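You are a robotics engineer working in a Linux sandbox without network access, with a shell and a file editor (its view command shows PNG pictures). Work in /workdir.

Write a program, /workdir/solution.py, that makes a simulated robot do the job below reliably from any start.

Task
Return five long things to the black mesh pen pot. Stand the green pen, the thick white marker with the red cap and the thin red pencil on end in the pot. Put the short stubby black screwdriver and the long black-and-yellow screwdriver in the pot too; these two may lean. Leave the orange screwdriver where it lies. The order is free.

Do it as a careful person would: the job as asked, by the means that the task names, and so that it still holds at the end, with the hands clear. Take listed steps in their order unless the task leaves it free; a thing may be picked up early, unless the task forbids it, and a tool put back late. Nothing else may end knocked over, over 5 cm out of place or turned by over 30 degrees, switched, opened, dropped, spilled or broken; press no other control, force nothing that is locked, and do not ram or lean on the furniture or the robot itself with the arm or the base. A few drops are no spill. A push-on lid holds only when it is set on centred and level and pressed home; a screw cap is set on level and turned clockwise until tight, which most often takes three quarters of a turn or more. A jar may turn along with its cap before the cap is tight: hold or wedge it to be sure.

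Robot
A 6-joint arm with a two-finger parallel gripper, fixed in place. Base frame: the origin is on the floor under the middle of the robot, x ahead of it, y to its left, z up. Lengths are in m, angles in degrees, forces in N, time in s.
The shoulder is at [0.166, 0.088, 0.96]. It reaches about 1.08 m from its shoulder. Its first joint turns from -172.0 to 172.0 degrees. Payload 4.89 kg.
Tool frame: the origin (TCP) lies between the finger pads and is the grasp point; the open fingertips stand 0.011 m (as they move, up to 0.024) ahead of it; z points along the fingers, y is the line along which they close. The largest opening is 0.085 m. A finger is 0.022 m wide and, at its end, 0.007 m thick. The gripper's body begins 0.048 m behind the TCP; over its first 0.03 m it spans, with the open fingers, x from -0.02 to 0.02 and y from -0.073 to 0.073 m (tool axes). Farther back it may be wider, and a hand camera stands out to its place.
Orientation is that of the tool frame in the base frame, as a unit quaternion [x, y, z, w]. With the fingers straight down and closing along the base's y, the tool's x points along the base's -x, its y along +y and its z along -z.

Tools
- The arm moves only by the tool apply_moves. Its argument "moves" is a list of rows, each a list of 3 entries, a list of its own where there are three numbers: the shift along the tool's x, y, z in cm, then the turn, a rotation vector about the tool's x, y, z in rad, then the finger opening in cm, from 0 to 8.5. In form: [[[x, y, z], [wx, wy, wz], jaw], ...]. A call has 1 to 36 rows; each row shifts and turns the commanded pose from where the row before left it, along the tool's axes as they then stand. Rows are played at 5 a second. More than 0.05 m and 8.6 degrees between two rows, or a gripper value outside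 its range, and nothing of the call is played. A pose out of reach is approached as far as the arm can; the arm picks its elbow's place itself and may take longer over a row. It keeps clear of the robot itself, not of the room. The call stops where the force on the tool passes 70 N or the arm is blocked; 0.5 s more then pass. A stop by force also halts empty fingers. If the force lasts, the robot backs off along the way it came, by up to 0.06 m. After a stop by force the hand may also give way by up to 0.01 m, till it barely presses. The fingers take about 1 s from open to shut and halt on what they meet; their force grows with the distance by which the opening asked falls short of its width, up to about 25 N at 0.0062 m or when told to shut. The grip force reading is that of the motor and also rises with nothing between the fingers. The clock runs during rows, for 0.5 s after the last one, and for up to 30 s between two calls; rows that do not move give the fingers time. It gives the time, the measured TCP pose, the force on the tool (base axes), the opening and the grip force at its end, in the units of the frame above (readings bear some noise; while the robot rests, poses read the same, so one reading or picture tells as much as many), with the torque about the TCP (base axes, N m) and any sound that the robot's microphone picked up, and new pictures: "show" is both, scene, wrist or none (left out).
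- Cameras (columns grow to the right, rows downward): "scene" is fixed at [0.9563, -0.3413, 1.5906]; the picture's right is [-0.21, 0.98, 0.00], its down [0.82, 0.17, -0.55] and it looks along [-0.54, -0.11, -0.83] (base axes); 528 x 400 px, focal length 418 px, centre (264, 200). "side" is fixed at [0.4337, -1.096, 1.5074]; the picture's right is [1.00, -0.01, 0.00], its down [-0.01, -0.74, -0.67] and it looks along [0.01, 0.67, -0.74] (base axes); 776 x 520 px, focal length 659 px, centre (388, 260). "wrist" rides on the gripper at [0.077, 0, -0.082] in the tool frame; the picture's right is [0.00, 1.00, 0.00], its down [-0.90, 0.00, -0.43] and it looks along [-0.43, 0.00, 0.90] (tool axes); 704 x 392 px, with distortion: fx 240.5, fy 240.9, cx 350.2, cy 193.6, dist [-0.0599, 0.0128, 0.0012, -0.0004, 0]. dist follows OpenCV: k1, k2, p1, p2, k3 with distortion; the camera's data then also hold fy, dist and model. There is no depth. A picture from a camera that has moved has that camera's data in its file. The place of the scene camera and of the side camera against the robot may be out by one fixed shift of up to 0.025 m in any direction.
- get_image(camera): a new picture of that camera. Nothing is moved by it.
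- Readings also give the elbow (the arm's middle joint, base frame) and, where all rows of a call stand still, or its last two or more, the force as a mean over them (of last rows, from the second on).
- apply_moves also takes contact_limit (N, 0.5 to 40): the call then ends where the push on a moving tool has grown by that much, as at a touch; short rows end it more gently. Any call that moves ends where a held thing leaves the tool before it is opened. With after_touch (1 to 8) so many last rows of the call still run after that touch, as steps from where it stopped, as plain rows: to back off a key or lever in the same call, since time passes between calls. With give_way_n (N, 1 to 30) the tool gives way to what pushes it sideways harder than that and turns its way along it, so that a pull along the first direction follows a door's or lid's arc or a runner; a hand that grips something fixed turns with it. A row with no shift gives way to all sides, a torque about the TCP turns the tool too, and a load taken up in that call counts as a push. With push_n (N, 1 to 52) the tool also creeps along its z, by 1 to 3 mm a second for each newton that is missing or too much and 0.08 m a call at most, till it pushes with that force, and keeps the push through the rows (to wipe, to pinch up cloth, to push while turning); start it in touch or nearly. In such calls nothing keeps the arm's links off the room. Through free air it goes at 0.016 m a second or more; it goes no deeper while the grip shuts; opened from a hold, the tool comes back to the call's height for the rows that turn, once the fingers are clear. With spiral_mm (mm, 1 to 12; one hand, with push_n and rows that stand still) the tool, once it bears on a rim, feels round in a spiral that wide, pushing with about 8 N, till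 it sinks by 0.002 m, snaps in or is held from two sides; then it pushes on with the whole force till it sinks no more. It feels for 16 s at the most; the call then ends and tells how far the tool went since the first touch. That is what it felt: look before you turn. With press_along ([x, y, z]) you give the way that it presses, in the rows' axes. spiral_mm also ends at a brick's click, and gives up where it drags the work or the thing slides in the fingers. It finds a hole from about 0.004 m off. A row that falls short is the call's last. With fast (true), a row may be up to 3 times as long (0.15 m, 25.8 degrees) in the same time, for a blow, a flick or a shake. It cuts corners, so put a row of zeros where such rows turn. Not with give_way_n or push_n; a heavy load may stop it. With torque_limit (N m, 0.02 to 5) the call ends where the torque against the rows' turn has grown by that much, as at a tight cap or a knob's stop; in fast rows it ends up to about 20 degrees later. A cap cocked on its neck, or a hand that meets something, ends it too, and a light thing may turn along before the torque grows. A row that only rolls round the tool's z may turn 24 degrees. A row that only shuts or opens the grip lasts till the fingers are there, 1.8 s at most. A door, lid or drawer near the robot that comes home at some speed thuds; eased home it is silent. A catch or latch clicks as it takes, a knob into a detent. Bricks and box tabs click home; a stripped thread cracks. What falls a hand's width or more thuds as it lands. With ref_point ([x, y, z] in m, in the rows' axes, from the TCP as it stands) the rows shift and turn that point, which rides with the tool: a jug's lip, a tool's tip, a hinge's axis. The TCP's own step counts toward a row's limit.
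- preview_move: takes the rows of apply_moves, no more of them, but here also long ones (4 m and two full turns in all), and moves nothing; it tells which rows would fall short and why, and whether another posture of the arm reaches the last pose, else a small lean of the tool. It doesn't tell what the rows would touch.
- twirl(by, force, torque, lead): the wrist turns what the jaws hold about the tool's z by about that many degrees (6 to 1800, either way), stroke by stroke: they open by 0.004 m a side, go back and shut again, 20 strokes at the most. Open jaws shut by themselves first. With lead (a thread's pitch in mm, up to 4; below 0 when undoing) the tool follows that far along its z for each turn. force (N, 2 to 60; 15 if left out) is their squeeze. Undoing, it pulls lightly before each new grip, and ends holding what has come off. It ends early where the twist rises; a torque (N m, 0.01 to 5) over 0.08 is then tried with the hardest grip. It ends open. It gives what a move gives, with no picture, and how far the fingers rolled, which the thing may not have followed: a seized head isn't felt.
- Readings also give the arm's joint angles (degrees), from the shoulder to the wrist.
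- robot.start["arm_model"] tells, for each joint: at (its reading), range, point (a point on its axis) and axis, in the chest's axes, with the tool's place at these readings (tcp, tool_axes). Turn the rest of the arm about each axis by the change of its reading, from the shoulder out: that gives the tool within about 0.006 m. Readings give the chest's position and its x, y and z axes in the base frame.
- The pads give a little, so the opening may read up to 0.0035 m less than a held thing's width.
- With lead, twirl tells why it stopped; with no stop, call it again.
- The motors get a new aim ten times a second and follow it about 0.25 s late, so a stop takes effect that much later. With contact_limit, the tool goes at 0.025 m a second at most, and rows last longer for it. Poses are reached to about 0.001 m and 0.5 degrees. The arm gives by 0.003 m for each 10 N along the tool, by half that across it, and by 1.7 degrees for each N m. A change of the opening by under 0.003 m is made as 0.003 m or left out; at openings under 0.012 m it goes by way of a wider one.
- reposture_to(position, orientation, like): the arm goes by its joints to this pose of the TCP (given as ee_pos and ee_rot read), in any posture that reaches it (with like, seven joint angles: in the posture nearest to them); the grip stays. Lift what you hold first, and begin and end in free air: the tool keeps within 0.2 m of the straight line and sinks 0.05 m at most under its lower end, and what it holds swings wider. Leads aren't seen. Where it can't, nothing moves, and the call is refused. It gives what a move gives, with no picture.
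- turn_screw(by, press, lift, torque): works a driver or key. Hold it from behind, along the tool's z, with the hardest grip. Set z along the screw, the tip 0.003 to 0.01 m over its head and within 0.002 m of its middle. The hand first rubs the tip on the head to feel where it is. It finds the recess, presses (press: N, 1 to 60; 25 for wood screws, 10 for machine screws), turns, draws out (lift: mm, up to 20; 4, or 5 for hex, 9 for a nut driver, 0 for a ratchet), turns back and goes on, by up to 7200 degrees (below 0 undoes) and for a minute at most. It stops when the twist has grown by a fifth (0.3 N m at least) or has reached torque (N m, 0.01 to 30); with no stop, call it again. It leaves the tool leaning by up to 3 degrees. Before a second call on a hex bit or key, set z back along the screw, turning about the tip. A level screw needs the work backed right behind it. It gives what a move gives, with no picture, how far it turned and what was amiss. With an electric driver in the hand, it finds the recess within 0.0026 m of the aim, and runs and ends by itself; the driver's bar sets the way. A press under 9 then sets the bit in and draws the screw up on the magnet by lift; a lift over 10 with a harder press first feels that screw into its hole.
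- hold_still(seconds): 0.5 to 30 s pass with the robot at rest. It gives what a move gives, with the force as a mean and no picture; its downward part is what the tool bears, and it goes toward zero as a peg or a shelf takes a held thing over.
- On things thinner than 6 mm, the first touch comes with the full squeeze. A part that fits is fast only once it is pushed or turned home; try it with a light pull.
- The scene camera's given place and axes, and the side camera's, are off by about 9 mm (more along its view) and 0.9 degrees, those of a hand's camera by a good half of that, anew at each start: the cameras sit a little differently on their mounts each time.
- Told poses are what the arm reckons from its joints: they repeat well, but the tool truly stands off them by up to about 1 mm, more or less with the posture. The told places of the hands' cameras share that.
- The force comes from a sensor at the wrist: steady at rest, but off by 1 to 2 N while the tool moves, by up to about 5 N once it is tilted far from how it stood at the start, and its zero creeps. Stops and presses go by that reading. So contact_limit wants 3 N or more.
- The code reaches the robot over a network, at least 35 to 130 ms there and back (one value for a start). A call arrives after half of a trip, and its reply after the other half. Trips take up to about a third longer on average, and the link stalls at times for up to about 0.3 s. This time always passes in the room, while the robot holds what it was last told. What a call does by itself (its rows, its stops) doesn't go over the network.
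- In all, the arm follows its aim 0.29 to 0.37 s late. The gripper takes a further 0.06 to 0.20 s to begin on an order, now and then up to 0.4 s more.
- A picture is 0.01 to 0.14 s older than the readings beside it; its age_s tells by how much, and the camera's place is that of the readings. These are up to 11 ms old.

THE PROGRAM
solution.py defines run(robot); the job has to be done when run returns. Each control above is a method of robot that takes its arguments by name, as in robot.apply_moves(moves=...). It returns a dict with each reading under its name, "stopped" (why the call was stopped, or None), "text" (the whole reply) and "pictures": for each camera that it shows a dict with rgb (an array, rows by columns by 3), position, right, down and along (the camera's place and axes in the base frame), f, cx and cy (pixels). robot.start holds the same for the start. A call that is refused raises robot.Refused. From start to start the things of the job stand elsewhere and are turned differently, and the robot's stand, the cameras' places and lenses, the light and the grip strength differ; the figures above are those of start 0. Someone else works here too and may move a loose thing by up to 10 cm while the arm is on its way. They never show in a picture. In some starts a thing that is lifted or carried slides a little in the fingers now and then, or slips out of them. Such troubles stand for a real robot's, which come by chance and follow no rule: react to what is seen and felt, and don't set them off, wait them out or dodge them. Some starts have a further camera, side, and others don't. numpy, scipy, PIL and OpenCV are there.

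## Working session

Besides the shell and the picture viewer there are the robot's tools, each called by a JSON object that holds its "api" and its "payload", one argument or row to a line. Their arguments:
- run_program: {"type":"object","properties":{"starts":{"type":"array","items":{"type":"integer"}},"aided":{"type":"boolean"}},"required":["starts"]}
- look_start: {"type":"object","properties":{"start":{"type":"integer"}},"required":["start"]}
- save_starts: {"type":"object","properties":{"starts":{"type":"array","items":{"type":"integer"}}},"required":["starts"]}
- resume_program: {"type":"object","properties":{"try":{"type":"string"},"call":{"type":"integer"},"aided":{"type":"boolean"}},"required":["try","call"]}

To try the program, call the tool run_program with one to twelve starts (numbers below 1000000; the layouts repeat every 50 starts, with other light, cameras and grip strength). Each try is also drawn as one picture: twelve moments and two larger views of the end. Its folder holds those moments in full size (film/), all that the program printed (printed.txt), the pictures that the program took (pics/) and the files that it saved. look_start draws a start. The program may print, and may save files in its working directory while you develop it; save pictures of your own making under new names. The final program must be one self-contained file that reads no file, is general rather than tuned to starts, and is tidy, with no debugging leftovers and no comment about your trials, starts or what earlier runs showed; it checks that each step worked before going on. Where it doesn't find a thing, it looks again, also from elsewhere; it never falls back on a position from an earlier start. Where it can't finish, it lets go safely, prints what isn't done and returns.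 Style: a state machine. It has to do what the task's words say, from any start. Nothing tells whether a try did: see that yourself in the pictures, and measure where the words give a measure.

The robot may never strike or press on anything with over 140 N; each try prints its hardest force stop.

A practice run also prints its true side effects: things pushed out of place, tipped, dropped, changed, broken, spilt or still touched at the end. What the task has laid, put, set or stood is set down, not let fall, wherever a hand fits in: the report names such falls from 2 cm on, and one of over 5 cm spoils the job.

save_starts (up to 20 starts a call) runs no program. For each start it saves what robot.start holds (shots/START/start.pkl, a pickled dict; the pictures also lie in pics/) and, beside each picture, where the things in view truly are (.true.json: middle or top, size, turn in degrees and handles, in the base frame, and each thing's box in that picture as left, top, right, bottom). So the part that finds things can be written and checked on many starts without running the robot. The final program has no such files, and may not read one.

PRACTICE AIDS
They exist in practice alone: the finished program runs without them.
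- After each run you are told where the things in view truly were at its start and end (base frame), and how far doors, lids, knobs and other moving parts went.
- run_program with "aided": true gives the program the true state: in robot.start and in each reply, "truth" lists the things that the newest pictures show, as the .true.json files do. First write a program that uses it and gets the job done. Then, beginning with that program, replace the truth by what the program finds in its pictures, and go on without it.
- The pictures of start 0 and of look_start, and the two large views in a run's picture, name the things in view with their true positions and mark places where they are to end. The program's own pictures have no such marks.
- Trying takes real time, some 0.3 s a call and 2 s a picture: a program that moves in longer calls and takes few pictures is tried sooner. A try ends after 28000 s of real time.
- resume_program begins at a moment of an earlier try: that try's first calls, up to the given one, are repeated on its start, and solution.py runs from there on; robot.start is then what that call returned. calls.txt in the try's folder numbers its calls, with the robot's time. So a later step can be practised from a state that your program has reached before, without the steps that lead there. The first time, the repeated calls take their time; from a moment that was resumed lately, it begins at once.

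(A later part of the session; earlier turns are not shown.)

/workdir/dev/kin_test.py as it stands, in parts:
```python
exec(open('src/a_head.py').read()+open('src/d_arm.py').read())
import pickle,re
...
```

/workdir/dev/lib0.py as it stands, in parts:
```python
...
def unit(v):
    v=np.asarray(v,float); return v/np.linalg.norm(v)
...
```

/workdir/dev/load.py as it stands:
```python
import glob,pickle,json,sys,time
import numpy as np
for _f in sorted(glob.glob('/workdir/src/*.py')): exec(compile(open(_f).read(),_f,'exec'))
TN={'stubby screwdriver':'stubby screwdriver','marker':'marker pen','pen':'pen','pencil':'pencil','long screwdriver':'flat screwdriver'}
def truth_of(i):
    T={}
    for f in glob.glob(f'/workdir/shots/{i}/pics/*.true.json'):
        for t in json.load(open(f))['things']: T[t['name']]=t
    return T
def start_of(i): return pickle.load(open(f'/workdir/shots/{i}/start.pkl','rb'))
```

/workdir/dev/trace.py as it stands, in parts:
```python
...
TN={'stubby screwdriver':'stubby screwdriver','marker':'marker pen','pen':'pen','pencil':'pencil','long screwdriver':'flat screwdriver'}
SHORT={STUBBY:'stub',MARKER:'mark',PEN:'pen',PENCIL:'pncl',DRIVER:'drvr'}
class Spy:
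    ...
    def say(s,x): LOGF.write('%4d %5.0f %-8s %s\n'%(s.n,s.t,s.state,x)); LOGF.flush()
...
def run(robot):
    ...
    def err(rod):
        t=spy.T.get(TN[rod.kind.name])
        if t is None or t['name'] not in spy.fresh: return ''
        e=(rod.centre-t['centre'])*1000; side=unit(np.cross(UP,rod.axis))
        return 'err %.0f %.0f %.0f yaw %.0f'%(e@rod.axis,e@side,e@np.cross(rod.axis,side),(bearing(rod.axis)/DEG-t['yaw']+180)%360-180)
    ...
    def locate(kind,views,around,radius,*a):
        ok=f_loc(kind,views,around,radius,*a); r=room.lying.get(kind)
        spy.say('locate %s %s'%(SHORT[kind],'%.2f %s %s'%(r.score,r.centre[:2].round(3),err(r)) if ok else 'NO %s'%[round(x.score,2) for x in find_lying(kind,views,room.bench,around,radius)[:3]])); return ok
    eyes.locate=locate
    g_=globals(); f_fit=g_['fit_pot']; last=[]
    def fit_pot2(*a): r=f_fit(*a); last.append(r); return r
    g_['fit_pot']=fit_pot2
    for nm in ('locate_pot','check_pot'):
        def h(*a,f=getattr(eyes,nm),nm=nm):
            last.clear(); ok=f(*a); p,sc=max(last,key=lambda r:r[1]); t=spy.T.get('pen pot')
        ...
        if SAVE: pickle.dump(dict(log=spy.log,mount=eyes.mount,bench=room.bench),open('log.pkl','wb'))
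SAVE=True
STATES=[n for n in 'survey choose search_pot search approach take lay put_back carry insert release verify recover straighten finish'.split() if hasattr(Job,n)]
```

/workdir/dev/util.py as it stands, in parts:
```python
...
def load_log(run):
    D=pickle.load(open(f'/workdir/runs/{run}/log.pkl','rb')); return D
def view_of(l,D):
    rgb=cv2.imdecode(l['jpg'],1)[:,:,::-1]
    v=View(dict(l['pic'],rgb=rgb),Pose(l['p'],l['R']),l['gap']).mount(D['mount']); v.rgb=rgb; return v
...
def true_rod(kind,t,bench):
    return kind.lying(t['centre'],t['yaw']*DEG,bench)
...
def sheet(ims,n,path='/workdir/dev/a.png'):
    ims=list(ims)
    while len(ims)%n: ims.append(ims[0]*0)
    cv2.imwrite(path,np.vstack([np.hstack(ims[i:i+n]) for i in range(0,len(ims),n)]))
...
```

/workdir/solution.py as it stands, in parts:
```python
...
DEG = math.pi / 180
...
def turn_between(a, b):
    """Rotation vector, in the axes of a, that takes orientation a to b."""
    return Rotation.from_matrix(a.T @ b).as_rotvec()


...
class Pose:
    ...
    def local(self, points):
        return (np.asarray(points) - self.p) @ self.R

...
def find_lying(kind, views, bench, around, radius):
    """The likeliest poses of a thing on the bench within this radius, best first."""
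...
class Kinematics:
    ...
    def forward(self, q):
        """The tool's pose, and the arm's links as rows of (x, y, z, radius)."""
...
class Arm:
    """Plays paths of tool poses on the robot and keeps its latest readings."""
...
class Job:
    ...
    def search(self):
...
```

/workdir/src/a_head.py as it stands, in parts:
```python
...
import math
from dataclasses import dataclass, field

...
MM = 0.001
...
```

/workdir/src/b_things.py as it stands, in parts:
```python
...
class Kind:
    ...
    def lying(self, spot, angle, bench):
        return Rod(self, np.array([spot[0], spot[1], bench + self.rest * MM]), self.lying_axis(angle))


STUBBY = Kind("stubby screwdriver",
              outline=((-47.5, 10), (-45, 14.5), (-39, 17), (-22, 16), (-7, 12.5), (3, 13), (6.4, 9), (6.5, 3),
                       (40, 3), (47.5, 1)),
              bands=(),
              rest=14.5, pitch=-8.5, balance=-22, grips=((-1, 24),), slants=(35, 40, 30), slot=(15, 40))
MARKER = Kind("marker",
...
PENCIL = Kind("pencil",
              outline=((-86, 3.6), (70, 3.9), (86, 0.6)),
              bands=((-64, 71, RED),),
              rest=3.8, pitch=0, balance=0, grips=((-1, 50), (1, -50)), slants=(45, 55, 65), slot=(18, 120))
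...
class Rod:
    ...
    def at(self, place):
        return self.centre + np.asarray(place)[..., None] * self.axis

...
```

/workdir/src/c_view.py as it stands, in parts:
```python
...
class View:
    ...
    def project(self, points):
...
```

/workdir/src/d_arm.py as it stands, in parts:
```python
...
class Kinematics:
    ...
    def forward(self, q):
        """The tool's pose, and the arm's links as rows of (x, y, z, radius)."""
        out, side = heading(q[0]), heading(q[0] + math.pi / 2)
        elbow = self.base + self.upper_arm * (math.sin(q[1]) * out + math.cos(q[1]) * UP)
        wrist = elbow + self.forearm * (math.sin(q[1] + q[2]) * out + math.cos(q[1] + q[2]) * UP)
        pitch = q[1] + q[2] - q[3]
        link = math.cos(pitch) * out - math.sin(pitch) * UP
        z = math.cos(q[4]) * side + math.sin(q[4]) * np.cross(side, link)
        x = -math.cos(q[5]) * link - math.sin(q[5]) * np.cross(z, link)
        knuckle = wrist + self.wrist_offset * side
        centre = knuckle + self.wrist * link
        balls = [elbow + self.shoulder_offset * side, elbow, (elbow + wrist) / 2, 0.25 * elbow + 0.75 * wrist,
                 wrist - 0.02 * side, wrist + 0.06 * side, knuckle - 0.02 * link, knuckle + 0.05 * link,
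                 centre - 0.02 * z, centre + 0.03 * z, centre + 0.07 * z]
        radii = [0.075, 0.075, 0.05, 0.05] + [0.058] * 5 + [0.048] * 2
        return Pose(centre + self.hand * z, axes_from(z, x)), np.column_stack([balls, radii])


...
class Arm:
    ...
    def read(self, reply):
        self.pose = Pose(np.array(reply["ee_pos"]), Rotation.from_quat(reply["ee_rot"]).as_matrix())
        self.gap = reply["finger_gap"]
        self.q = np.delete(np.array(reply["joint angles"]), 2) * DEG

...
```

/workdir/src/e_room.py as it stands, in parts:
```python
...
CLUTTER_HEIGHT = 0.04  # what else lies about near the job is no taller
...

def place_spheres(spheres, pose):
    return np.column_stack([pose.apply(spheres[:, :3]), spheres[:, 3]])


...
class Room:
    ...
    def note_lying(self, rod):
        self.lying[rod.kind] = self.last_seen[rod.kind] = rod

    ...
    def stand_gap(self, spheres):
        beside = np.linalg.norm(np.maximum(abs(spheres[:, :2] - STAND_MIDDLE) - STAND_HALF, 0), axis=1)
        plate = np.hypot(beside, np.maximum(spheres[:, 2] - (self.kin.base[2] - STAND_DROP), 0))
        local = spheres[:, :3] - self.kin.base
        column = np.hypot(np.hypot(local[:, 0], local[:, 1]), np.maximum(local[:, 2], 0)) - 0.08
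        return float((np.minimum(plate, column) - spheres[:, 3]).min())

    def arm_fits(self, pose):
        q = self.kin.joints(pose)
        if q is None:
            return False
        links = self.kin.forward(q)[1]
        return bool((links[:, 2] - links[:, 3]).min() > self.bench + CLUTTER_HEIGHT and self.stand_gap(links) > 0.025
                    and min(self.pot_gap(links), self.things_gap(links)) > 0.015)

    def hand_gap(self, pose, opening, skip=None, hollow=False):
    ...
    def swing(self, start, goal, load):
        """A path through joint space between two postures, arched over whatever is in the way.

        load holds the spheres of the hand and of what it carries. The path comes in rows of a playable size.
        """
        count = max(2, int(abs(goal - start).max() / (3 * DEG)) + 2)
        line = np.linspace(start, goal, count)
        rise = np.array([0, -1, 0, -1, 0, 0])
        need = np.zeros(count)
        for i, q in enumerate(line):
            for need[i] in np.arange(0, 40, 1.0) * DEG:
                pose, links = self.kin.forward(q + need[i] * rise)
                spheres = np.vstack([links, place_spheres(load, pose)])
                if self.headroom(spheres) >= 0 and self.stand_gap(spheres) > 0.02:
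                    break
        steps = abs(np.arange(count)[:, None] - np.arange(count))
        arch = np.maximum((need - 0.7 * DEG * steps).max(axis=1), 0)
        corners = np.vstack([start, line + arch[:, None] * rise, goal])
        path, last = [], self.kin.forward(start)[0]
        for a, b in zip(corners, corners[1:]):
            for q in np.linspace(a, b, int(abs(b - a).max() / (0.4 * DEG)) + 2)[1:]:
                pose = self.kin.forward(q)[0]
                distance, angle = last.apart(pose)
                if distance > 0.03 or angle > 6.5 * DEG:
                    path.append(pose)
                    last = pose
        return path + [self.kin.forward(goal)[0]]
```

View /workdir/dev/a.png

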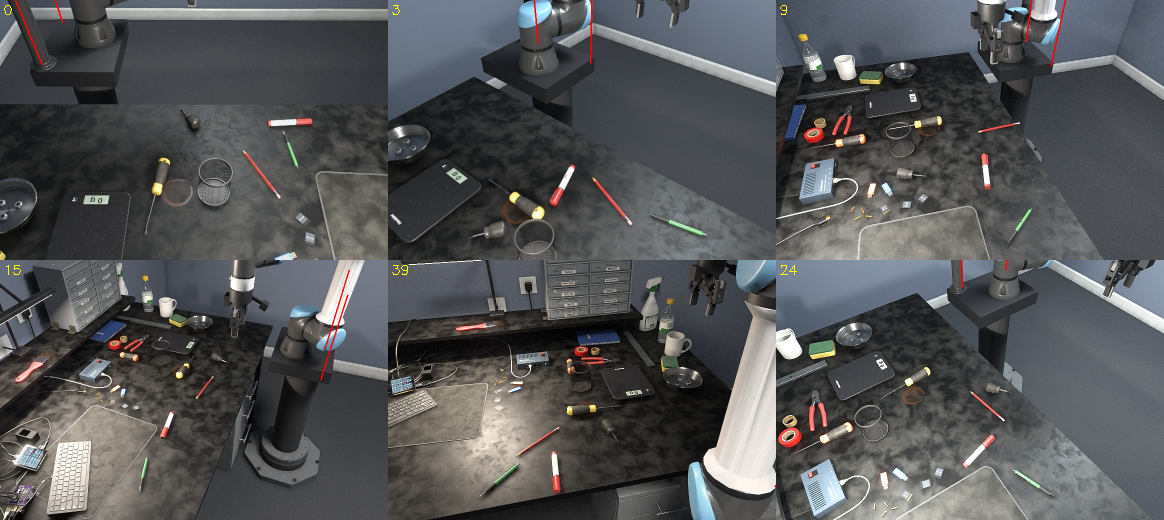

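View /workdir/runs/010_start0/film/11_153s.png

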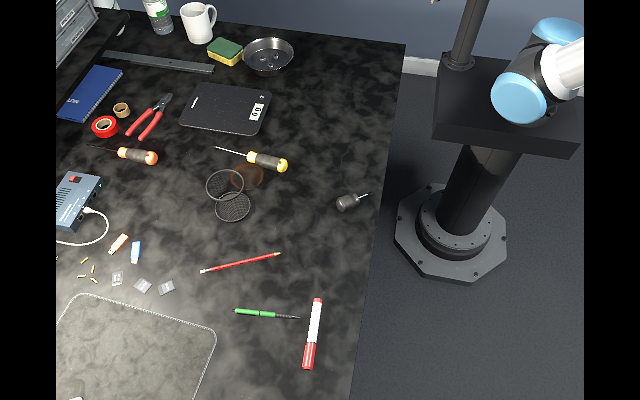

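```bash
cd /workdir; cat src/*.py > solution.py; cat >> solution.py <<'EOF'
def run(robot):
    arm=Arm(robot); kin=arm.kin
    def prev(qs):
        rows=[]; last=arm.pose
        for q in qs:
            p=kin.forward(np.array(q)*DEG)[0]; rows.append([(last.local(p.p)*100).tolist(),turn_between(last.R,p.R).tolist(),8]); last=p
        t=robot.preview_move(moves=rows)['text']
        import re
        m=re.search(r'\(row (\d+): ([^;]*)',t)
        return (qs[int(m.group(1))-1],m.group(2)) if m else t[:60]
    for q2,q3 in ((-30,110),(-10,108),(0,90),(10,60),(20,90),(30,70),(40,60),(50,40)):
        print(q2,q3,prev([(-60,q2,q3,q2+q3,90,-60),(-80,q2,q3,q2+q3,90,-60),(-100,q2,q3,q2+q3,90,-60)]+[(a,q2,q3,q2+q3,90,-60) for a in range(-104,-150,-2)]))
    for q1 in (0,20,41,60,80,100):
        print(q1,prev([(a,-10,108,98,90,0) for a in np.linspace(-50,q1,8)]+[(q1,b,108,108+b,90,0) for b in range(-10,-50,-2)]))
EOF
```

```text
(no output)
```

{"api": "run_program", "payload": {
  "starts": [0],
  "aided": true
}}

```text
start 0: the program ran to its end; ended at 1 s after 14 calls; force stops 0; side effects: none; picture: runs/011_start0/film.png
truly, at the start (base frame, m): pen middle [0.711, -0.509, 0.755], turned 96.0 degrees; pen pot middle [0.484, -0.654, 0.799], turned 58.0 degrees; marker pen middle [0.728, -0.41, 0.759], turned 4.0 degrees; pencil middle [0.613, -0.593, 0.754], turned 117.0 degrees; stubby screwdriver middle [0.417, -0.391, 0.766], turned 125.0 degrees; flat screwdriver middle [0.335, -0.665, 0.765], turned -100.0 degrees
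truly, at the end (base frame, m): pen middle [0.711, -0.509, 0.755], turned 96.0 degrees; pen pot middle [0.484, -0.654, 0.799], turned 58.0 degrees; marker pen middle [0.728, -0.41, 0.759], turned 4.0 degrees; pencil middle [0.613, -0.593, 0.754], turned 117.0 degrees; stubby screwdriver middle [0.417, -0.391, 0.766], turned 125.0 degrees; flat screwdriver middle [0.335, -0.665, 0.765], turned -100.0 degrees
-30 110 ((-112, -30, 110, 80, 90, -60), "the arm would meet the robot's body")
-10 108 ((-110, -10, 108, 98, 90, -60), "the arm would meet the robot's body")
0 90 ((-116, 0, 90, 90, 90, -60), "the arm would meet the robot's body")
10 60 ((-112, 10, 60, 70, 90, -60), "the arm would meet the robot's body")
20 90 ((-110, 20, 90, 110, 90, -60), "the arm would meet the robot's body")
30 70 ((-112, 30, 70, 100, 90, -60), "the arm would meet the robot's body")
40 60 ((-116, 40, 60, 100, 90, -60), "the arm would meet the robot's body")
50 40 ((-130, 50, 40, 90, 90, -60), "the arm would meet the robot's body")
0 every row is in reach
20 every row is in reach
41 ((41, -20, 108, 88, 90, 0), "the arm would meet the robot's body")
60 ((60, -18, 108, 90, 90, 0), "the arm would meet the robot's body")
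80 ((80, -14, 108, 94, 90, 0), "the arm would meet the robot's body")
100 ((np.float64(100.0), -10, 108, 98, 90, 0), "the arm would meet the robot's body")
```

```bash
cd /workdir; python3 - <<'EOF'
import re
def sub(f,a,b,n=1):
    s=open(f).read(); assert a in s,(f,a); open(f,'w').write(s.replace(a,b) if n==0 else s.replace(a,b,n))
sub('src/a_head.py','import dataclass, field','import dataclass')
sub('src/b_things.py','balance=-22','balance=-26')
sub('src/d_arm.py','''        balls = [elbow + self.shoulder_offset * side, elbow, (elbow + wrist) / 2, 0.25 * elbow + 0.75 * wrist,
                 wrist - 0.02 * side, wrist + 0.06 * side, knuckle - 0.02 * link, knuckle + 0.05 * link,
                 centre - 0.02 * z, centre + 0.03 * z, centre + 0.07 * z]
        radii = [0.075, 0.075, 0.05, 0.05] + [0.058] * 5 + [0.048] * 2
''','''        balls = [elbow + self.shoulder_offset * side, *np.linspace(elbow, wrist, 9)[:-1],
                 wrist - 0.02 * side, wrist + 0.06 * side, knuckle - 0.02 * link, knuckle + 0.05 * link,
                 centre - 0.02 * z, centre + 0.03 * z, centre + 0.07 * z]
        radii = [0.065] * 3 + [0.05] * 6 + [0.058] * 5 + [0.048] * 2
''')
sub('src/e_room.py','''

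def place_spheres''','''MAST, MAST_RADIUS = np.array([-0.088, -0.13]), 0.055  # the robot's own mast, with the berth that the arm gives it


def place_spheres''')
sub('src/e_room.py','''        return bool((links[:, 2] - links[:, 3]).min() > self.bench + CLUTTER_HEIGHT and self.stand_gap(links) > 0.025
''','''        return bool((links[:, 2] - links[:, 3]).min() > self.bench + CLUTTER_HEIGHT and self.stand_gap(links) > 0.025
                    and (np.linalg.norm(links[:, :2] - MAST, axis=1) - links[:, 3]).min() > MAST_RADIUS
''')
sub('src/e_room.py','''        rise = np.array([0, -1, 0, -1, 0, 0])
''','''        by_shoulder = np.clip(line[:, 1:2] / (30 * DEG), 0, 1)  # an upright upper arm leaves it to the elbow
        rise = by_shoulder * [0, -1, 0, -1, 0, 0] + (1 - by_shoulder) * [0, 0, -1, -1, 0, 0]
''')
sub('src/e_room.py','q + need[i] * rise)','q + need[i] * rise[i])')
sub('dev/trace.py','''        spy.say('locate %s %s'%(SHORT[kind],'%.2f %s %s'%(r.score,r.centre[:2].round(3),err(r)) if ok else 'NO %s'%[round(x.score,2) for x in find_lying(kind,views,room.bench,around,radius)[:3]])); return ok
''','''        spy.say('locate %s %s'%(SHORT[kind],'%.2f %s %s'%(r.score,r.centre[:2].round(3),err(r)) if ok else 'NO %s'%[round(x.score,2) for x in find_lying(kind,views,room.bench,around,radius)[:3]]))
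        t=spy.T.get(TN[kind.name])
        if CHEAT and kind is STUBBY and t and t['name'] in spy.fresh|{spy.state=='survey' and t['name']}:
            r=kind.lying(t['centre'],t['yaw']*DEG,room.bench)
            if np.linalg.norm((r.centre-around)[:2])<radius: room.note_lying(r); return True
        return ok
''')
sub('dev/trace.py','SAVE=True','SAVE=True\nCHEAT=True')
EOF
cat > dev/mk.sh <<'EOF'
cd /workdir; cat src/*.py dev/trace.py > solution.py; python3 -c "import ast;ast.parse(open('/workdir/solution.py').read())"
EOF
sh dev/mk.sh
```

```text
(no output)
```

{"api": "run_program", "payload": {
  "starts": [0,1],
  "aided": true
}}

```text
start 0: the program ran to its end; ended at 1273 s after 647 calls; force stops 0; side effects: none; picture: runs/012_start0/film.png
truly, at the start (base frame, m): pen middle [0.711, -0.509, 0.755], turned 96.0 degrees; pen pot middle [0.484, -0.654, 0.799], turned 58.0 degrees; marker pen middle [0.728, -0.41, 0.759], turned 4.0 degrees; pencil middle [0.613, -0.593, 0.754], turned 117.0 degrees; stubby screwdriver middle [0.417, -0.391, 0.766], turned 125.0 degrees; flat screwdriver middle [0.335, -0.665, 0.765], turned -100.0 degrees
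truly, at the end (base frame, m): pen middle [0.467, -0.672, 0.823], turned -103.0 degrees; pen pot middle [0.491, -0.66, 0.799], turned 59.0 degrees; marker pen middle [0.479, -0.685, 0.827], turned -28.0 degrees; pencil middle [0.486, -0.629, 0.84], turned 96.0 degrees; stubby screwdriver middle [0.514, -0.659, 0.8], turned 14.0 degrees; flat screwdriver middle [0.265, -0.621, 0.757], turned -50.0 degrees; parts scale tare button middle [0.135, -0.684, 0.769], slid to -0.0 (shut 0.0, open 0.002); parts scale middle [0.19, -0.77, 0.759], turned -180.0 degrees; nut middle [0.002, -0.698, 0.768], turned -180.0 degrees; steel parts dish middle [-0.02, -0.71, 0.771], turned 180.0 degrees; nut middle [-0.042, -0.694, 0.768], turned -130.0 degrees; nut middle [-0.024, -0.73, 0.768], turned -155.0 degrees; sponge middle [-0.035, -0.85, 0.766]; pliers middle [0.251, -0.952, 0.758], turned 168.0 degrees
truly, parts that move: right arrow key slides from 0 (shut) to 2 (open) mm: -0 at the start, -0 to -0 on the way, -0 at the end; down arrow key slides from 0 (shut) to 2 (open) mm: -0 at the start, -0 to -0 on the way, -0 at the end; left arrow key slides from 0 (shut) to 2 (open) mm: -0 at the start, -0 to -0 on the way, -0 at the end; up arrow key slides from 0 (shut) to 2 (open) mm: -0 at the start, -0 to -0 on the way, -0 at the end; right Ctrl key slides from 0 (shut) to 2 (open) mm: -0 at the start, -0 to -0 on the way, -0 at the end; parts scale tare button slides from 0 (shut) to 2 (open) mm: -0 at the start, -0 to -0 on the way, -0 at the end; red power slider slides from 0 (shut) to 11 (open) mm: 11 at the start, 11 to 11 on the way, 11 at the end; Alt Gr key slides from 0 (shut) to 2 (open) mm: -0 at the start, -0 to -0 on the way, -0 at the end
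lay: stopped in row 9: the held thing left the tool; the commanded pose is now the measured one
The long screwdriver doesn't go into the pot as it is held.
take: stopped in row 8: the held thing left the tool; the commanded pose is now the measured one
The long screwdriver doesn't go into the pot as it is held.
The long screwdriver doesn't go into the pot as it is held.
The long screwdriver doesn't go into the pot as it is held.
The long screwdriver doesn't go into the pot as it is held.
The long screwdriver doesn't go into the pot as it is held.
The long screwdriver doesn't go into the pot as it is held.
The long screwdriver doesn't go into the pot as it is held.
The long screwdriver doesn't go into the pot as it is held.
Not done: the long screwdriver is not in the pot.

start 1: the program ran to its end; ended at 795 s after 470 calls; force stops 0; side effects: none; picture: runs/012_start1/film.png
truly, at the start (base frame, m): pen middle [0.59, -0.389, 0.755], turned -111.0 degrees; pen pot middle [0.295, -0.73, 0.799], turned -68.0 degrees; marker pen middle [0.714, -0.385, 0.759], turned 81.0 degrees; pencil middle [0.454, -0.322, 0.754], turned 2.0 degrees; stubby screwdriver middle [0.313, -0.421, 0.766], turned -103.0 degrees; flat screwdriver middle [0.3, -0.574, 0.765], turned 163.0 degrees; memory card middle [0.598, -0.678, 0.751], turned -140.0 degrees
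truly, at the end (base frame, m): pen middle [0.274, -0.715, 0.825], turned -17.0 degrees; pen pot middle [0.295, -0.734, 0.799], turned -68.0 degrees; marker pen middle [0.313, -0.748, 0.821], turned 178.0 degrees; pencil middle [0.325, -0.723, 0.839], turned 9.0 degrees; stubby screwdriver middle [0.284, -0.743, 0.801], turned 44.0 degrees; flat screwdriver middle [0.294, -0.628, 0.757], turned 137.0 degrees; blue backup stick middle [0.537, -0.775, 0.754], turned -70.0 degrees; spare drive middle [0.6, -0.788, 0.751], turned -156.0 degrees; memory card middle [0.604, -0.728, 0.751], turned 162.0 degrees; orange rescue stick middle [0.527, -0.822, 0.754], turned -105.0 degrees; brass spacer middle [0.615, -0.832, 0.753], turned -20.0 degrees; brass spacer middle [0.593, -0.847, 0.753], turned -75.0 degrees; memory card middle [0.598, -0.678, 0.751], turned -140.0 degrees; brass spacer middle [0.612, -0.862, 0.753], turned -160.0 degrees; brass spacer middle [0.578, -0.875, 0.753], turned -118.0 degrees; white data plug at the switch middle [0.465, -0.926, 0.765], turned -180.0 degrees
truly, parts that move: down arrow key slides from 0 (shut) to 2 (open) mm: -0 at the start, -0 to -0 on the way, -0 at the end; left arrow key slides from 0 (shut) to 2 (open) mm: -0 at the start, -0 to -0 on the way, -0 at the end; right arrow key slides from 0 (shut) to 2 (open) mm: -0 at the start, -0 to -0 on the way, -0 at the end; right Ctrl key slides from 0 (shut) to 2 (open) mm: -0 at the start, -0 to -0 on the way, -0 at the end; up arrow key slides from 0 (shut) to 2 (open) mm: -0 at the start, -0 to -0 on the way, -0 at the end; Alt Gr key slides from 0 (shut) to 2 (open) mm: -0 at the start, -0 to -0 on the way, -0 at the end; right Shift key slides from 0 (shut) to 2 (open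) mm: -0 at the start, -0 to -0 on the way, -0 at the end; parts scale tare button slides from 0 (shut) to 2 (open) mm: -0 at the start, -0 to -0 on the way, -0 at the end
take: stopped in row 5: the held thing left the tool; the commanded pose is now the measured one
The stubby screwdriver doesn't go into the pot as it is held.
take: stopped in row 5: the held thing left the tool; the commanded pose is now the measured one
carry: stopped in row 5: the held thing left the tool; the commanded pose is now the measured one
take: stopped in row 5: the held thing left the tool; the commanded pose is now the measured one
The long screwdriver doesn't go into the pot as it is held.
lay: stopped in row 1: the held thing left the tool; the commanded pose is now the measured one
approach: the long screwdriver is not where it was seen
The long screwdriver is nowhere to be seen.
approach: the long screwdriver is not where it was seen
The long screwdriver is nowhere to be seen.
Not done: the long screwdriver is not in the pot.
```

```bash
cd /workdir; cut -c1-150 runs/012_start0/trace.txt | sed -n 7,112p
```

```text
  20    34 survey   bench 0.7505 mount [-0.4  1.8  0.3  4.  -3.4 -2.2]
  22    46 approach locate stub 0.70 [ 0.42  -0.397] err -7 1 -2 yaw -0
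  25    51 approach locate stub 0.51 [ 0.423 -0.396] err -7 -2 -2 yaw -1
  26    53 approach stub end 1 slant 90 potting 0 -> take
  32    62 take     held 0.43 slide -1.8 swivel -0.3 err -2 1 -0 yaw -0
  32    62 take     gap 35.2
  33    65 lay      TROUBLE stub Trouble('stopped in row 9: the held thing left the tool; the commanded pose is now the measured one') gap 0.0 at [ 0.
  38    73 search   locate stub NO [0.38, 0.36, 0.33]
  40    79 approach locate stub NO [0.4, 0.39, 0.35]
  43    84 approach locate stub NO [0.45, 0.35, 0.3]
  44    86 approach stub end -1 slant 35 potting 1 -> take
  50    95 take     held 0.41 slide -1.8 swivel 0.5 err -1 -2 3 yaw -8
  50    95 take     gap 6.1
  52   100 carry    held 0.51 slide 0.9 swivel -0.1 err 1 -3 2 yaw -9
  52   100 carry    locate_pot ok 0.48 err [ 2. -2.]
  52   100 carry    slot r 15 az 40 hand 40 -> insert
  55   105 insert   held 0.55 slide -0.7 swivel -0.7 err 0 3 2 yaw 2
  55   105 insert   check_pot ok 0.34 err [ 1. -2.]
  58   110 insert   foot [ 14.  -7. 201.] -> carry
  60   112 carry    held 0.52 slide 0.2 swivel -0.1 err 0 -3 2 yaw -9
  60   112 carry    locate_pot ok 0.41 err [ 2. -2.]
  60   112 carry    slot r 15 az -5 hand 0 -> insert
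  63   118 insert   held 0.60 slide -2.9 swivel 0.3 err -2 -4 -1 yaw -161
  63   118 insert   check_pot ok 0.32 err [ 2. -1.]
  66   123 insert   foot [  6. -13. 199.] -> carry
  68   125 carry    held 0.56 slide -0.3 swivel -0.7 err -3 -3 1 yaw -11
  68   125 carry    locate_pot ok 0.38 err [ 1. -2.]
  68   125 carry    slot r 15 az 70 hand 60 -> insert
  71   132 insert   held 0.56 slide -11.1 swivel -6.6 err -13 3 2 yaw 68
  71   132 insert   check_pot ok 0.35 err [ 1. -2.]
  76   143 insert   held 0.51 slide -1.6 swivel 0.8 err -15 -3 -0 yaw -29
  76   143 insert   check_pot ok 0.31 err [ 4. -4.]
  76   143 insert   foot [10.  5. -9.] -> release
  85   159 verify   locate_pot ok 0.54 err [ 2. -2.]
  85   159 verify     stub 0.71 lean 7 az 33 err -11 -5 2 yaw -44 true 20
  87   166 approach locate mark 0.80 [ 0.73 -0.41] err 2 0 1 yaw -0
  90   170 approach locate mark 0.78 [ 0.73 -0.41] err 2 0 1 yaw -0
  91   172 approach mark end 1 slant 90 potting 0 -> take
  97   181 take     held 0.48 slide -0.2 swivel 1.1 err 2 0 1 yaw -0
  97   181 take     gap 16.3
 106   203 approach locate mark 0.80 [ 0.64  -0.532] err 0 1 1 yaw 0
 109   208 approach locate mark 0.76 [ 0.64  -0.532] err -0 1 1 yaw 0
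 110   209 approach mark end -1 slant 45 potting 1 -> take
 116   218 take     held 0.51 slide -0.4 swivel -0.4 err -0 1 -0 yaw -0
 116   218 take     gap 19.8
 118   224 carry    held 0.65 slide 1.3 swivel -0.5 err 1 2 -3 yaw 0
 118   224 carry    locate_pot ok 0.50 err [ 2. -2.]
 118   224 carry    slot r 23 az -55 hand 0 -> insert
 121   229 insert   held 0.53 slide 0.3 swivel 0.3 err 2 3 1 yaw -54
 121   229 insert   check_pot ok 0.29 err [ 3. -4.]
 125   236 insert   held 0.41 slide -0.6 swivel 0.2 err 1 4 1 yaw -36
 125   236 insert   check_pot ok 0.42 err [ 6. -3.]
 125   236 insert   foot [-14. -21.  10.] -> release
 134   250 verify   locate_pot ok 0.44 err [ 1. -2.]
 134   250 verify     stub 0.71 lean 11 az 44 err -11 -5 -1 yaw -35 true 20
 134   250 verify     mark 0.62 lean 5 az -50 err 3 3 4 yaw -57 true 10
 136   255 approach locate pen 0.68 [ 0.71  -0.508] err 1 1 1 yaw 1
 139   260 approach locate pen 0.71 [ 0.711 -0.509] err 0 0 1 yaw -0
 140   261 approach pen end -1 slant 45 potting 1 -> take
 146   270 take     held 0.67 slide -0.4 swivel -0.3 err 0 0 -0 yaw 0
 146   270 take     gap 9.0
 148   276 carry    held 0.71 slide 1.4 swivel -0.3 err 1 1 -2 yaw 1
 148   276 carry    locate_pot ok 0.40 err [ 1. -2.]
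 148   276 carry    slot r 18 az -125 hand 0 -> insert
 151   282 insert   held 0.68 slide -0.8 swivel -0.4 err 1 -3 4 yaw 168
 151   282 insert   check_pot ok 0.39 err [ 2. -2.]
 156   291 insert   held 0.55 slide -0.6 swivel -0.4 err -1 3 5 yaw -12
 156   291 insert   check_pot ok 0.51 err [ 6. -4.]
 156   291 insert   foot [-22.   4.   4.] -> release
 165   304 verify   locate_pot ok 0.43 err [ 1. -2.]
 165   304 verify     stub 0.71 lean 13 az 44 err -11 -4 0 yaw -34 true 20
 165   304 verify     mark 0.50 lean 1 az 35 err 3 0 -2 yaw 0 true 10
 165   304 verify     pen 0.53 lean 15 az -38 err 0 2 -1 yaw -0 true 12
 167   310 approach locate pncl 0.65 [ 0.646 -0.601] err -1 0 0 yaw 0
 168   311 approach pncl end -1 slant 45 potting 1 -> choose
 170   312 approach locate pncl 0.72 [ 0.647 -0.601] err -1 -0 0 yaw -0
 173   317 approach locate pncl 0.66 [ 0.641 -0.587] err -14 1 0 yaw 180
 174   319 approach pncl end 1 slant 45 potting 1 -> choose
 176   320 approach locate pncl 0.68 [ 0.647 -0.601] err -1 -1 0 yaw -0
 177   322 approach pncl end -1 slant 45 potting 1 -> choose
 179   323 approach locate pncl 0.70 [ 0.647 -0.601] err -1 -1 0 yaw -0
 182   328 approach locate pncl 0.68 [ 0.641 -0.587] err -14 1 0 yaw 180
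 183   330 approach pncl end 1 slant 45 potting 1 -> choose
 185   331 approach locate pncl 0.68 [ 0.647 -0.601] err -1 -0 0 yaw -0
 188   335 approach locate pncl 0.67 [ 0.641 -0.587] err -14 0 0 yaw 180
 189   337 approach pncl end 1 slant 45 potting 1 -> choose
 191   338 approach locate pncl 0.70 [ 0.647 -0.601] err -1 -1 0 yaw -0
 192   340 approach pncl end -1 slant 45 potting 1 -> choose
 194   341 approach locate pncl 0.70 [ 0.647 -0.6  ] err -1 -1 0 yaw -0
 197   346 approach locate pncl 0.66 [ 0.641 -0.587] err -14 1 0 yaw 180
 198   347 approach pncl end 1 slant 45 potting 1 -> take
 204   356 take     held 0.57 slide -0.7 swivel -0.3 err -15 1 0 yaw 180
 204   356 take     gap 7.0
 206   362 carry    held 0.64 slide 0.3 swivel 1.2 err -15 0 3 yaw -180
 206   362 carry    locate_pot ok 0.35 err [ 1. -2.]
 206   362 carry    slot r 18 az 165 hand 0 -> insert
 209   368 insert   held 0.76 slide 11.7 swivel -3.2 err -4 0 1 yaw 115
 209   368 insert   check_pot ok 0.35 err [ 2. -2.]
 214   376 insert   held 0.65 slide 16.0 swivel -5.3 err 12 2 6 yaw -170
 214   376 insert   check_pot ok 0.47 err [ 2. -3.]
 214   376 insert   foot [ 2.  4. -4.] -> release
 223   390 verify   locate_pot ok 0.43 err [ 1. -2.]
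 223   390 verify     stub 0.73 lean 12 az 47 err -11 -4 0 yaw -32 true 20
 223   390 verify     mark 0.47 lean 1 az 4 err 4 1 -2 yaw -32 true 10
 223   390 verify     pen 0.47 lean 16 az -42 err 1 3 -1 yaw -4 true 12
 223   390 verify     pncl 0.54 lean 17 az 127 err 2 6 -4 yaw 146 true 6
```

View /workdir/runs/012_start0/film.png

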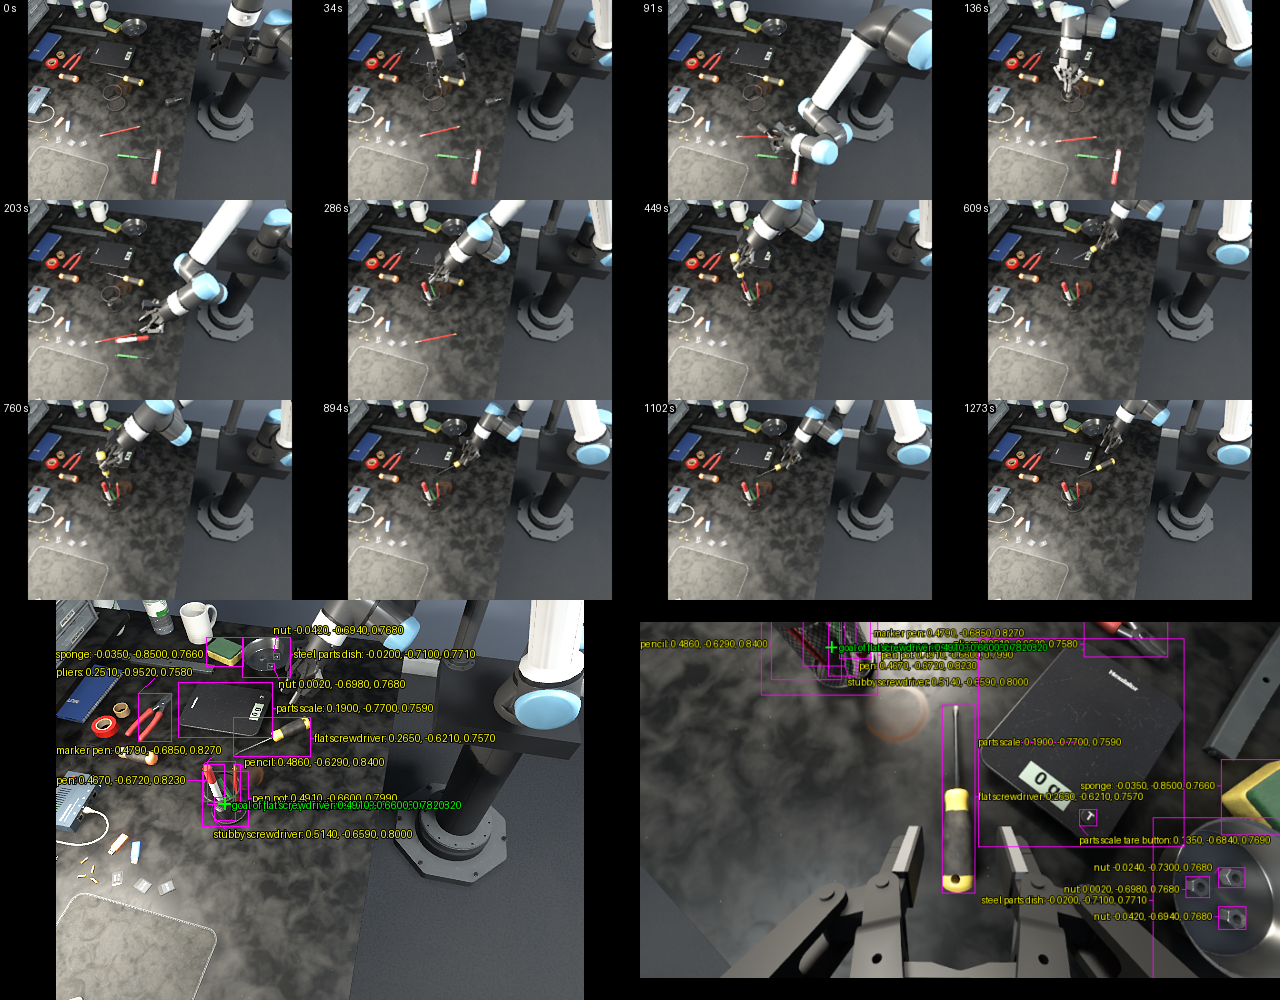

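```bash
cd /workdir; cut -c1-130 runs/012_start0/trace.txt | sed -n 113,150p; echo; cut -c1-130 runs/012_start1/trace.txt | grep -v "locate_pot ok" | sed -n 7,150p
```

```text
 225   395 approach locate drvr 0.71 [ 0.337 -0.665] err -0 2 -2 yaw 0
 228   403 approach locate drvr 0.63 [ 0.337 -0.661] err -4 1 -2 yaw 0
 229   404 approach drvr end 1 slant 45 potting 1 -> take
 235   414 take     held 0.41 slide -0.1 swivel 1.0 err -5 -0 -1 yaw 1
 235   414 take     gap 33.6
 237   419 carry    held 0.46 slide -1.0 swivel -0.3 err -6 -0 -3 yaw 1
 237   419 carry    locate_pot ok 0.32 err [ 1. -2.]
 237   419 carry    slot r 10 az 210 hand 0 -> insert
 240   426 insert   held 0.41 slide -0.5 swivel -0.3 err -6 4 2 yaw 115
 240   426 insert   check_pot NO 0.23 err [ 3. -4.]
 241   428 insert   foot [-11.   2. 223.] -> carry
 243   430 carry    held 0.45 slide 0.4 swivel 0.3 err -6 -0 -4 yaw 1
 243   430 carry    locate_pot ok 0.34 err [ 1. -2.]
 243   430 carry    slot r 10 az 210 hand 0 -> insert
 246   438 insert   held 0.40 slide 0.8 swivel -0.0 err -5 5 2 yaw 121
 246   438 insert   check_pot NO 0.22 err [ 3. -4.]
 247   440 insert   foot [-12.   3. 222.] -> carry
 249   442 carry    held 0.43 slide -1.0 swivel 0.4 err -7 1 -4 yaw 3
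 249   442 carry    locate_pot ok 0.32 err [ 1. -2.]
 249   442 carry    slot r 10 az 0 hand 0 -> insert
 252   449 insert   held 0.35 slide 1.3 swivel -0.3 err -5 4 3 yaw 161
 252   449 insert   check_pot NO 0.18 err [ 2. -3.]
 253   451 insert   foot [  3.  -9. 222.] -> carry
 255   454 carry    held 0.43 slide -0.4 swivel -0.0 err -6 0 -4 yaw 4
 255   454 carry    locate_pot ok 0.31 err [ 1. -2.]
 255   454 carry    slot r 10 az 180 hand 0 -> insert
 258   461 insert   held 0.42 slide 1.9 swivel 4.6 err -5 1 -1 yaw 68
 258   461 insert   check_pot NO 0.21 err [ 3. -4.]
 259   463 insert   foot [-11.  19. 221.] -> carry
 261   465 carry    held 0.41 slide -0.7 swivel 0.5 err -5 1 -1 yaw 3
 261   465 carry    locate_pot ok 0.33 err [ 1. -1.]
 261   465 carry    slot r 10 az 120 hand 0 -> put_back
 270   491 approach locate drvr 0.69 [ 0.34  -0.667] err 1 2 -2 yaw 0
 273   499 approach locate drvr 0.61 [ 0.341 -0.662] err -4 1 -2 yaw 0
 274   500 approach drvr end 1 slant 45 potting 1 -> take
 279   510 take     TROUBLE drvr Trouble('stopped in row 8: the held thing left the tool; the commanded pose is now the measured o
 287   524 search   locate drvr 0.71 [ 0.255 -0.637] err -2 0 6 yaw 1
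 289   531 approach locate drvr 0.64 [ 0.256 -0.637] err -1 0 6 yaw 1

  22    48 approach locate stub 0.70 [ 0.314 -0.418] err -3 0 -2 yaw -6
  25    53 approach locate stub 0.54 [ 0.315 -0.414] err -7 -1 -2 yaw -8
  26    54 approach stub end -1 slant 35 potting 1 -> take
  31    62 take     TROUBLE stub Trouble('stopped in row 5: the held thing left the tool; the commanded pose is now the measured o
  36    69 search   locate stub 0.78 [ 0.314 -0.473] err 3 0 -1 yaw -3
  38    74 approach locate stub 0.70 [ 0.313 -0.467] err -3 -1 -2 yaw -4
  41    80 approach locate stub 0.64 [ 0.313 -0.467] err -2 -2 -2 yaw -3
  42    81 approach stub end 1 slant 90 potting 0 -> take
  48    90 take     held 0.52 slide -1.7 swivel -0.4 err -1 -2 -1 yaw -1
  48    90 take     gap 34.8
  57   110 approach locate stub 0.75 [ 0.318 -0.47 ] err -4 0 -2 yaw -4
  60   115 approach locate stub 0.74 [ 0.32  -0.469] err -6 -0 -2 yaw -5
  61   116 approach stub end -1 slant 35 potting 1 -> take
  67   125 take     held 0.61 slide 0.1 swivel 1.0 err 1 -1 0 yaw -1
  67   125 take     gap 6.0
  69   128 carry    held 0.58 slide -0.8 swivel 0.7 err 0 -1 0 yaw -3
  69   128 carry    slot r 9 az 40 hand 40 -> insert
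  72   134 insert   held 0.63 slide -1.8 swivel -0.1 err -2 -0 -1 yaw 46
  72   134 insert   check_pot ok 0.33 err [0. 1.]
  77   143 insert   held 0.57 slide -0.1 swivel 0.2 err -2 -0 1 yaw -155
  77   143 insert   check_pot NO 0.21 err [5. 1.]
  78   145 insert   foot [  7.  -4. 120.] -> carry
  80   147 carry    held 0.51 slide -0.0 swivel -0.2 err -3 -1 0 yaw -2
  80   147 carry    slot r 9 az -5 hand 0 -> insert
  83   153 insert   held 0.55 slide -0.5 swivel 0.1 err -3 -1 -0 yaw 139
  83   153 insert   check_pot ok 0.40 err [1. 0.]
  88   163 insert   held 0.47 slide 0.1 swivel 0.8 err -3 -1 3 yaw -170
  88   163 insert   check_pot NO 0.19 err [ 4. -3.]
  89   164 insert   foot [ -0.  -7. 120.] -> carry
  91   167 carry    held 0.58 slide 1.2 swivel -0.5 err -2 -2 2 yaw -2
  91   167 carry    slot r 9 az -65 hand -60 -> insert
  94   174 insert   held 0.64 slide 4.0 swivel -0.2 err 3 1 1 yaw -48
  94   174 insert   check_pot ok 0.39 err [-0.  0.]
  99   183 insert   held 0.45 slide -1.9 swivel 0.1 err 1 -2 1 yaw -172
  99   183 insert   check_pot NO 0.00 err [-0.  0.]
 100   185 insert   foot [ -7.  -5. 120.] -> carry
 102   188 carry    held 0.61 slide 0.7 swivel -0.2 err 1 -1 1 yaw -3
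 102   188 carry    slot r 15 az 55 hand 60 -> insert
 105   195 insert   held 0.62 slide -0.0 swivel 0.0 err 1 -1 -1 yaw 93
 105   195 insert   check_pot ok 0.34 err [-0.  0.]
 110   204 insert   held 0.60 slide -0.0 swivel 0.4 err 1 -1 0 yaw -145
 110   204 insert   check_pot NO 0.20 err [ 5. -6.]
 111   205 insert   foot [ 13.  -6. 120.] -> carry
 113   208 carry    held 0.60 slide 0.2 swivel -0.5 err 2 -2 1 yaw -4
 113   208 carry    slot r 15 az -65 hand -60 -> put_back
 122   226 approach locate stub 0.76 [ 0.32  -0.471] err -4 0 -2 yaw -5
 125   230 approach locate stub 0.71 [ 0.321 -0.471] err -5 0 -2 yaw -5
 126   232 approach stub end -1 slant 35 potting 1 -> take
 131   240 take     TROUBLE stub Trouble('stopped in row 5: the held thing left the tool; the commanded pose is now the measured o
 136   247 search   locate stub 0.79 [ 0.316 -0.478] err -2 1 -2 yaw -6
 138   252 approach locate stub 0.77 [ 0.315 -0.478] err -2 1 -2 yaw -5
 141   256 approach locate stub 0.73 [ 0.317 -0.476] err -5 0 -2 yaw -4
 142   258 approach stub end -1 slant 35 potting 1 -> take
 148   266 take     held 0.49 slide 0.1 swivel 0.7 err 0 -1 1 yaw 0
 148   266 take     gap 6.0
 150   270 carry    held 0.51 slide -1.0 swivel -0.2 err -1 -1 1 yaw -0
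 150   270 carry    slot r 9 az 40 hand 40 -> insert
 153   275 insert   held 0.61 slide -0.9 swivel -0.0 err -1 -1 -0 yaw 72
 153   275 insert   check_pot ok 0.34 err [-1.  1.]
 158   284 insert   held 0.55 slide -1.5 swivel -0.1 err -3 0 3 yaw -172
 158   284 insert   check_pot NO 0.24 err [ 4. -0.]
 159   286 insert   foot [  5.  -5. 120.] -> carry
 161   288 carry    held 0.52 slide 0.4 swivel -0.7 err -3 -0 1 yaw 1
 161   288 carry    slot r 15 az -5 hand 0 -> insert
 164   294 insert   held 0.51 slide -0.6 swivel -0.1 err -2 1 -1 yaw -31
 164   294 insert   check_pot ok 0.37 err [0. 0.]
 167   298 insert   foot [  2. -16. 200.] -> carry
 169   300 carry    held 0.52 slide 0.4 swivel -0.7 err -2 -1 1 yaw 0
 169   300 carry    slot r 15 az -65 hand -60 -> insert
 172   307 insert   held 0.59 slide 3.3 swivel -0.4 err 1 1 -1 yaw 24
 172   307 insert   check_pot ok 0.44 err [-0.  0.]
 177   316 insert   held 0.45 slide 1.2 swivel 0.5 err 2 -2 3 yaw 154
 177   316 insert   check_pot ok 0.27 err [-1. -4.]
 177   316 insert   foot [-6. -1.  6.] -> release
 186   328 verify     stub 0.70 lean 4 az -119 err 3 2 -3 yaw 117 true 30
 188   333 approach locate mark 0.81 [ 0.711 -0.382] err 2 3 0 yaw -0
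 191   338 approach locate mark 0.79 [ 0.76  -0.417] err 2 1 -1 yaw 1
 192   340 approach mark end -1 slant 45 potting 1 -> choose
 194   341 approach locate mark 0.83 [ 0.761 -0.418] err 1 1 -1 yaw 1
 197   346 approach locate mark 0.80 [ 0.761 -0.417] err 2 1 -1 yaw 1
 198   347 approach mark end -1 slant 45 potting 1 -> take
 204   356 take     held 0.59 slide -1.1 swivel -0.7 err 1 0 -2 yaw -1
 204   356 take     gap 17.7
 206   361 carry    held 0.67 slide -2.6 swivel -0.4 err -2 -1 -3 yaw -0
 206   361 carry    slot r 23 az 35 hand 0 -> insert
 209   366 insert   held 0.69 slide 1.9 swivel 0.0 err -1 -3 -1 yaw 78
 209   366 insert   check_pot ok 0.31 err [ 1. -2.]
 214   375 insert   held 0.60 slide -0.4 swivel 0.2 err -1 -1 -2 yaw 6
 214   375 insert   check_pot ok 0.40 err [ 1. -2.]
 214   375 insert   foot [ 17. -16.   4.] -> release
 223   388 verify     stub 0.69 lean 3 az -112 err 3 2 -3 yaw 124 true 30
 223   388 verify     mark 0.52 lean 1 az 76 err -0 -1 1 yaw 122 true 15
 225   392 approach locate pen 0.67 [ 0.589 -0.389] err 0 -1 0 yaw -1
 228   397 approach locate pen 0.70 [ 0.59  -0.389] err 0 -0 0 yaw -0
 229   398 approach pen end 1 slant 45 potting 1 -> take
 235   407 take     held 0.58 slide 1.2 swivel -0.4 err 2 -1 -2 yaw 0
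 235   407 take     gap 12.1
 237   412 carry    held 0.67 slide 0.8 swivel -0.3 err 2 2 -2 yaw 1
 237   412 carry    slot r 18 az -140 hand 0 -> insert
 240   417 insert   held 0.56 slide -0.8 swivel 0.1 err 2 1 -3 yaw 30
 240   417 insert   check_pot ok 0.42 err [ 1. -0.]
 245   426 insert   held 0.51 slide -1.1 swivel 0.2 err 1 -2 0 yaw -2
 245   426 insert   check_pot ok 0.38 err [ 5. -6.]
 245   426 insert   foot [-18.  18.   3.] -> release
 254   439 verify     stub 0.74 lean 5 az -125 err 2 2 -1 yaw 111 true 30
 254   439 verify     mark 0.51 lean 4 az -37 err -0 -1 6 yaw 65 true 15
 254   439 verify     pen 0.52 lean 8 az -117 err -1 1 -0 yaw -0 true 4
 256   444 approach locate pncl 0.66 [ 0.454 -0.321] err -0 1 -0 yaw 0
 259   448 approach locate pncl 0.58 [ 0.453 -0.321] err -1 1 -0 yaw 0
 260   449 approach pncl end -1 slant 45 potting 1 -> take
 266   458 take     held 0.48 slide 8.8 swivel 4.3 err 8 1 6 yaw 0
 266   458 take     gap 7.7
 267   460 carry    TROUBLE pncl Trouble('stopped in row 5: the held thing left the tool; the commanded pose is now the measured o
 274   468 search   locate pncl 0.80 [ 0.458 -0.359] err -1 0 -0 yaw -1
 276   470 approach locate pncl 0.69 [ 0.458 -0.359] err -1 1 -0 yaw -0
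 279   474 approach locate pncl 0.61 [ 0.458 -0.359] err -1 1 -0 yaw -1
 280   475 approach pncl end -1 slant 45 potting 1 -> take
 285   484 take     TROUBLE pncl Trouble('stopped in row 5: the held thing left the tool; the commanded pose is now the measured o
 292   492 search   locate pncl 0.75 [ 0.459 -0.359] err -1 0 -0 yaw -0
 294   494 approach locate pncl 0.65 [ 0.459 -0.358] err -2 0 -0 yaw -1
 297   498 approach locate pncl 0.61 [ 0.459 -0.358] err -1 0 -0 yaw -1
 298   499 approach pncl end -1 slant 45 potting 1 -> take
 304   508 take     held 0.58 slide -24.1 swivel -0.7 err -24 1 1 yaw -0
 304   508 take     gap 7.1
 306   512 carry    held 0.62 slide 0.5 swivel -0.4 err -24 -1 1 yaw -1
 306   512 carry    slot r 18 az 120 hand 0 -> insert
 309   517 insert   held 0.56 slide -2.0 swivel 1.7 err -26 -2 4 yaw -54
 309   517 insert   check_pot ok 0.30 err [-0. -1.]
 314   528 insert   held 0.22 slide -0.2 swivel 0.2 err -26 4 -2 yaw 2
 314   528 insert   check_pot ok 0.42 err [ 0. -2.]
 314   528 insert   foot [13. 12. -8.] -> release
 323   541 verify     stub 0.73 lean 5 az -134 err 2 3 -1 yaw 102 true 30
 323   541 verify     mark 0.36 lean 5 az -33 err 0 -2 6 yaw 69 true 15
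 323   541 verify     pen 0.53 lean 9 az -113 err -2 1 0 yaw 4 true 4
 323   541 verify     pncl 0.43 lean 14 az 100 err -2 1 1 yaw 11 true 10
 325   545 approach locate drvr 0.59 [ 0.304 -0.574] err -4 -1 -2 yaw -0
 328   552 approach locate drvr 0.50 [ 0.305 -0.573] err -4 -2 -2 yaw -0
 329   554 approach drvr end 1 slant 45 potting 1 -> take
 335   563 take     held 0.47 slide 0.2 swivel 0.7 err -4 -1 -3 yaw -0
 335   563 take     gap 34.0
 337   566 carry    held 0.49 slide -0.3 swivel 1.0 err -4 1 -2 yaw 0
 337   566 carry    slot r 10 az 180 hand 0 -> insert
 340   572 insert   held 0.41 slide -0.8 swivel 0.1 err -5 -3 -2 yaw -34
 340   572 insert   check_pot NO 0.24 err [ 0. -0.]
```

```bash
cd /workdir; cat > /tmp/t.py <<'EOF'
exec(open('/workdir/dev/util.py').read())
def strip(v,rod,L=0.11,W=0.018,res=0.2*MM,gain=1.3):
    s,w=np.meshgrid(np.arange(-L,L,res),np.arange(-W,W,res)); side=unit(np.cross(rod.axis,v.camera.p-rod.centre))
    px=v.project(rod.at(s)+w[...,None]*side)
    im=cv2.remap(np.ascontiguousarray(v.rgb[:,:,::-1]),px,None,cv2.INTER_CUBIC); im=np.clip(im*gain,0,255).astype(np.uint8)
    for x in range(-100,101,10): cv2.line(im,(int((x*MM+L)/res),0),(int((x*MM+L)/res),8 if x%50 else 16),(0,255,255),1)
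    return im
ims=[]
for run,ns in (('012_start0',(170,173)),('012_start1',(256,259,297))):
    D=load_log(run)
    for l in D['log']:
        if l['n'] in ns:
            v=view_of(l,D); t=l['truth']['pencil']; ims.append(strip(v,true_rod(PENCIL,t,D['bench']),W=0.012))
sheet(ims,1)
import inspect
open('/workdir/dev/util.py','a').write(open('/tmp/t.py').read().split('\n',1)[1].split('ims=[]')[0])
EOF
python3 /tmp/t.py
```

```text
(no output)
```

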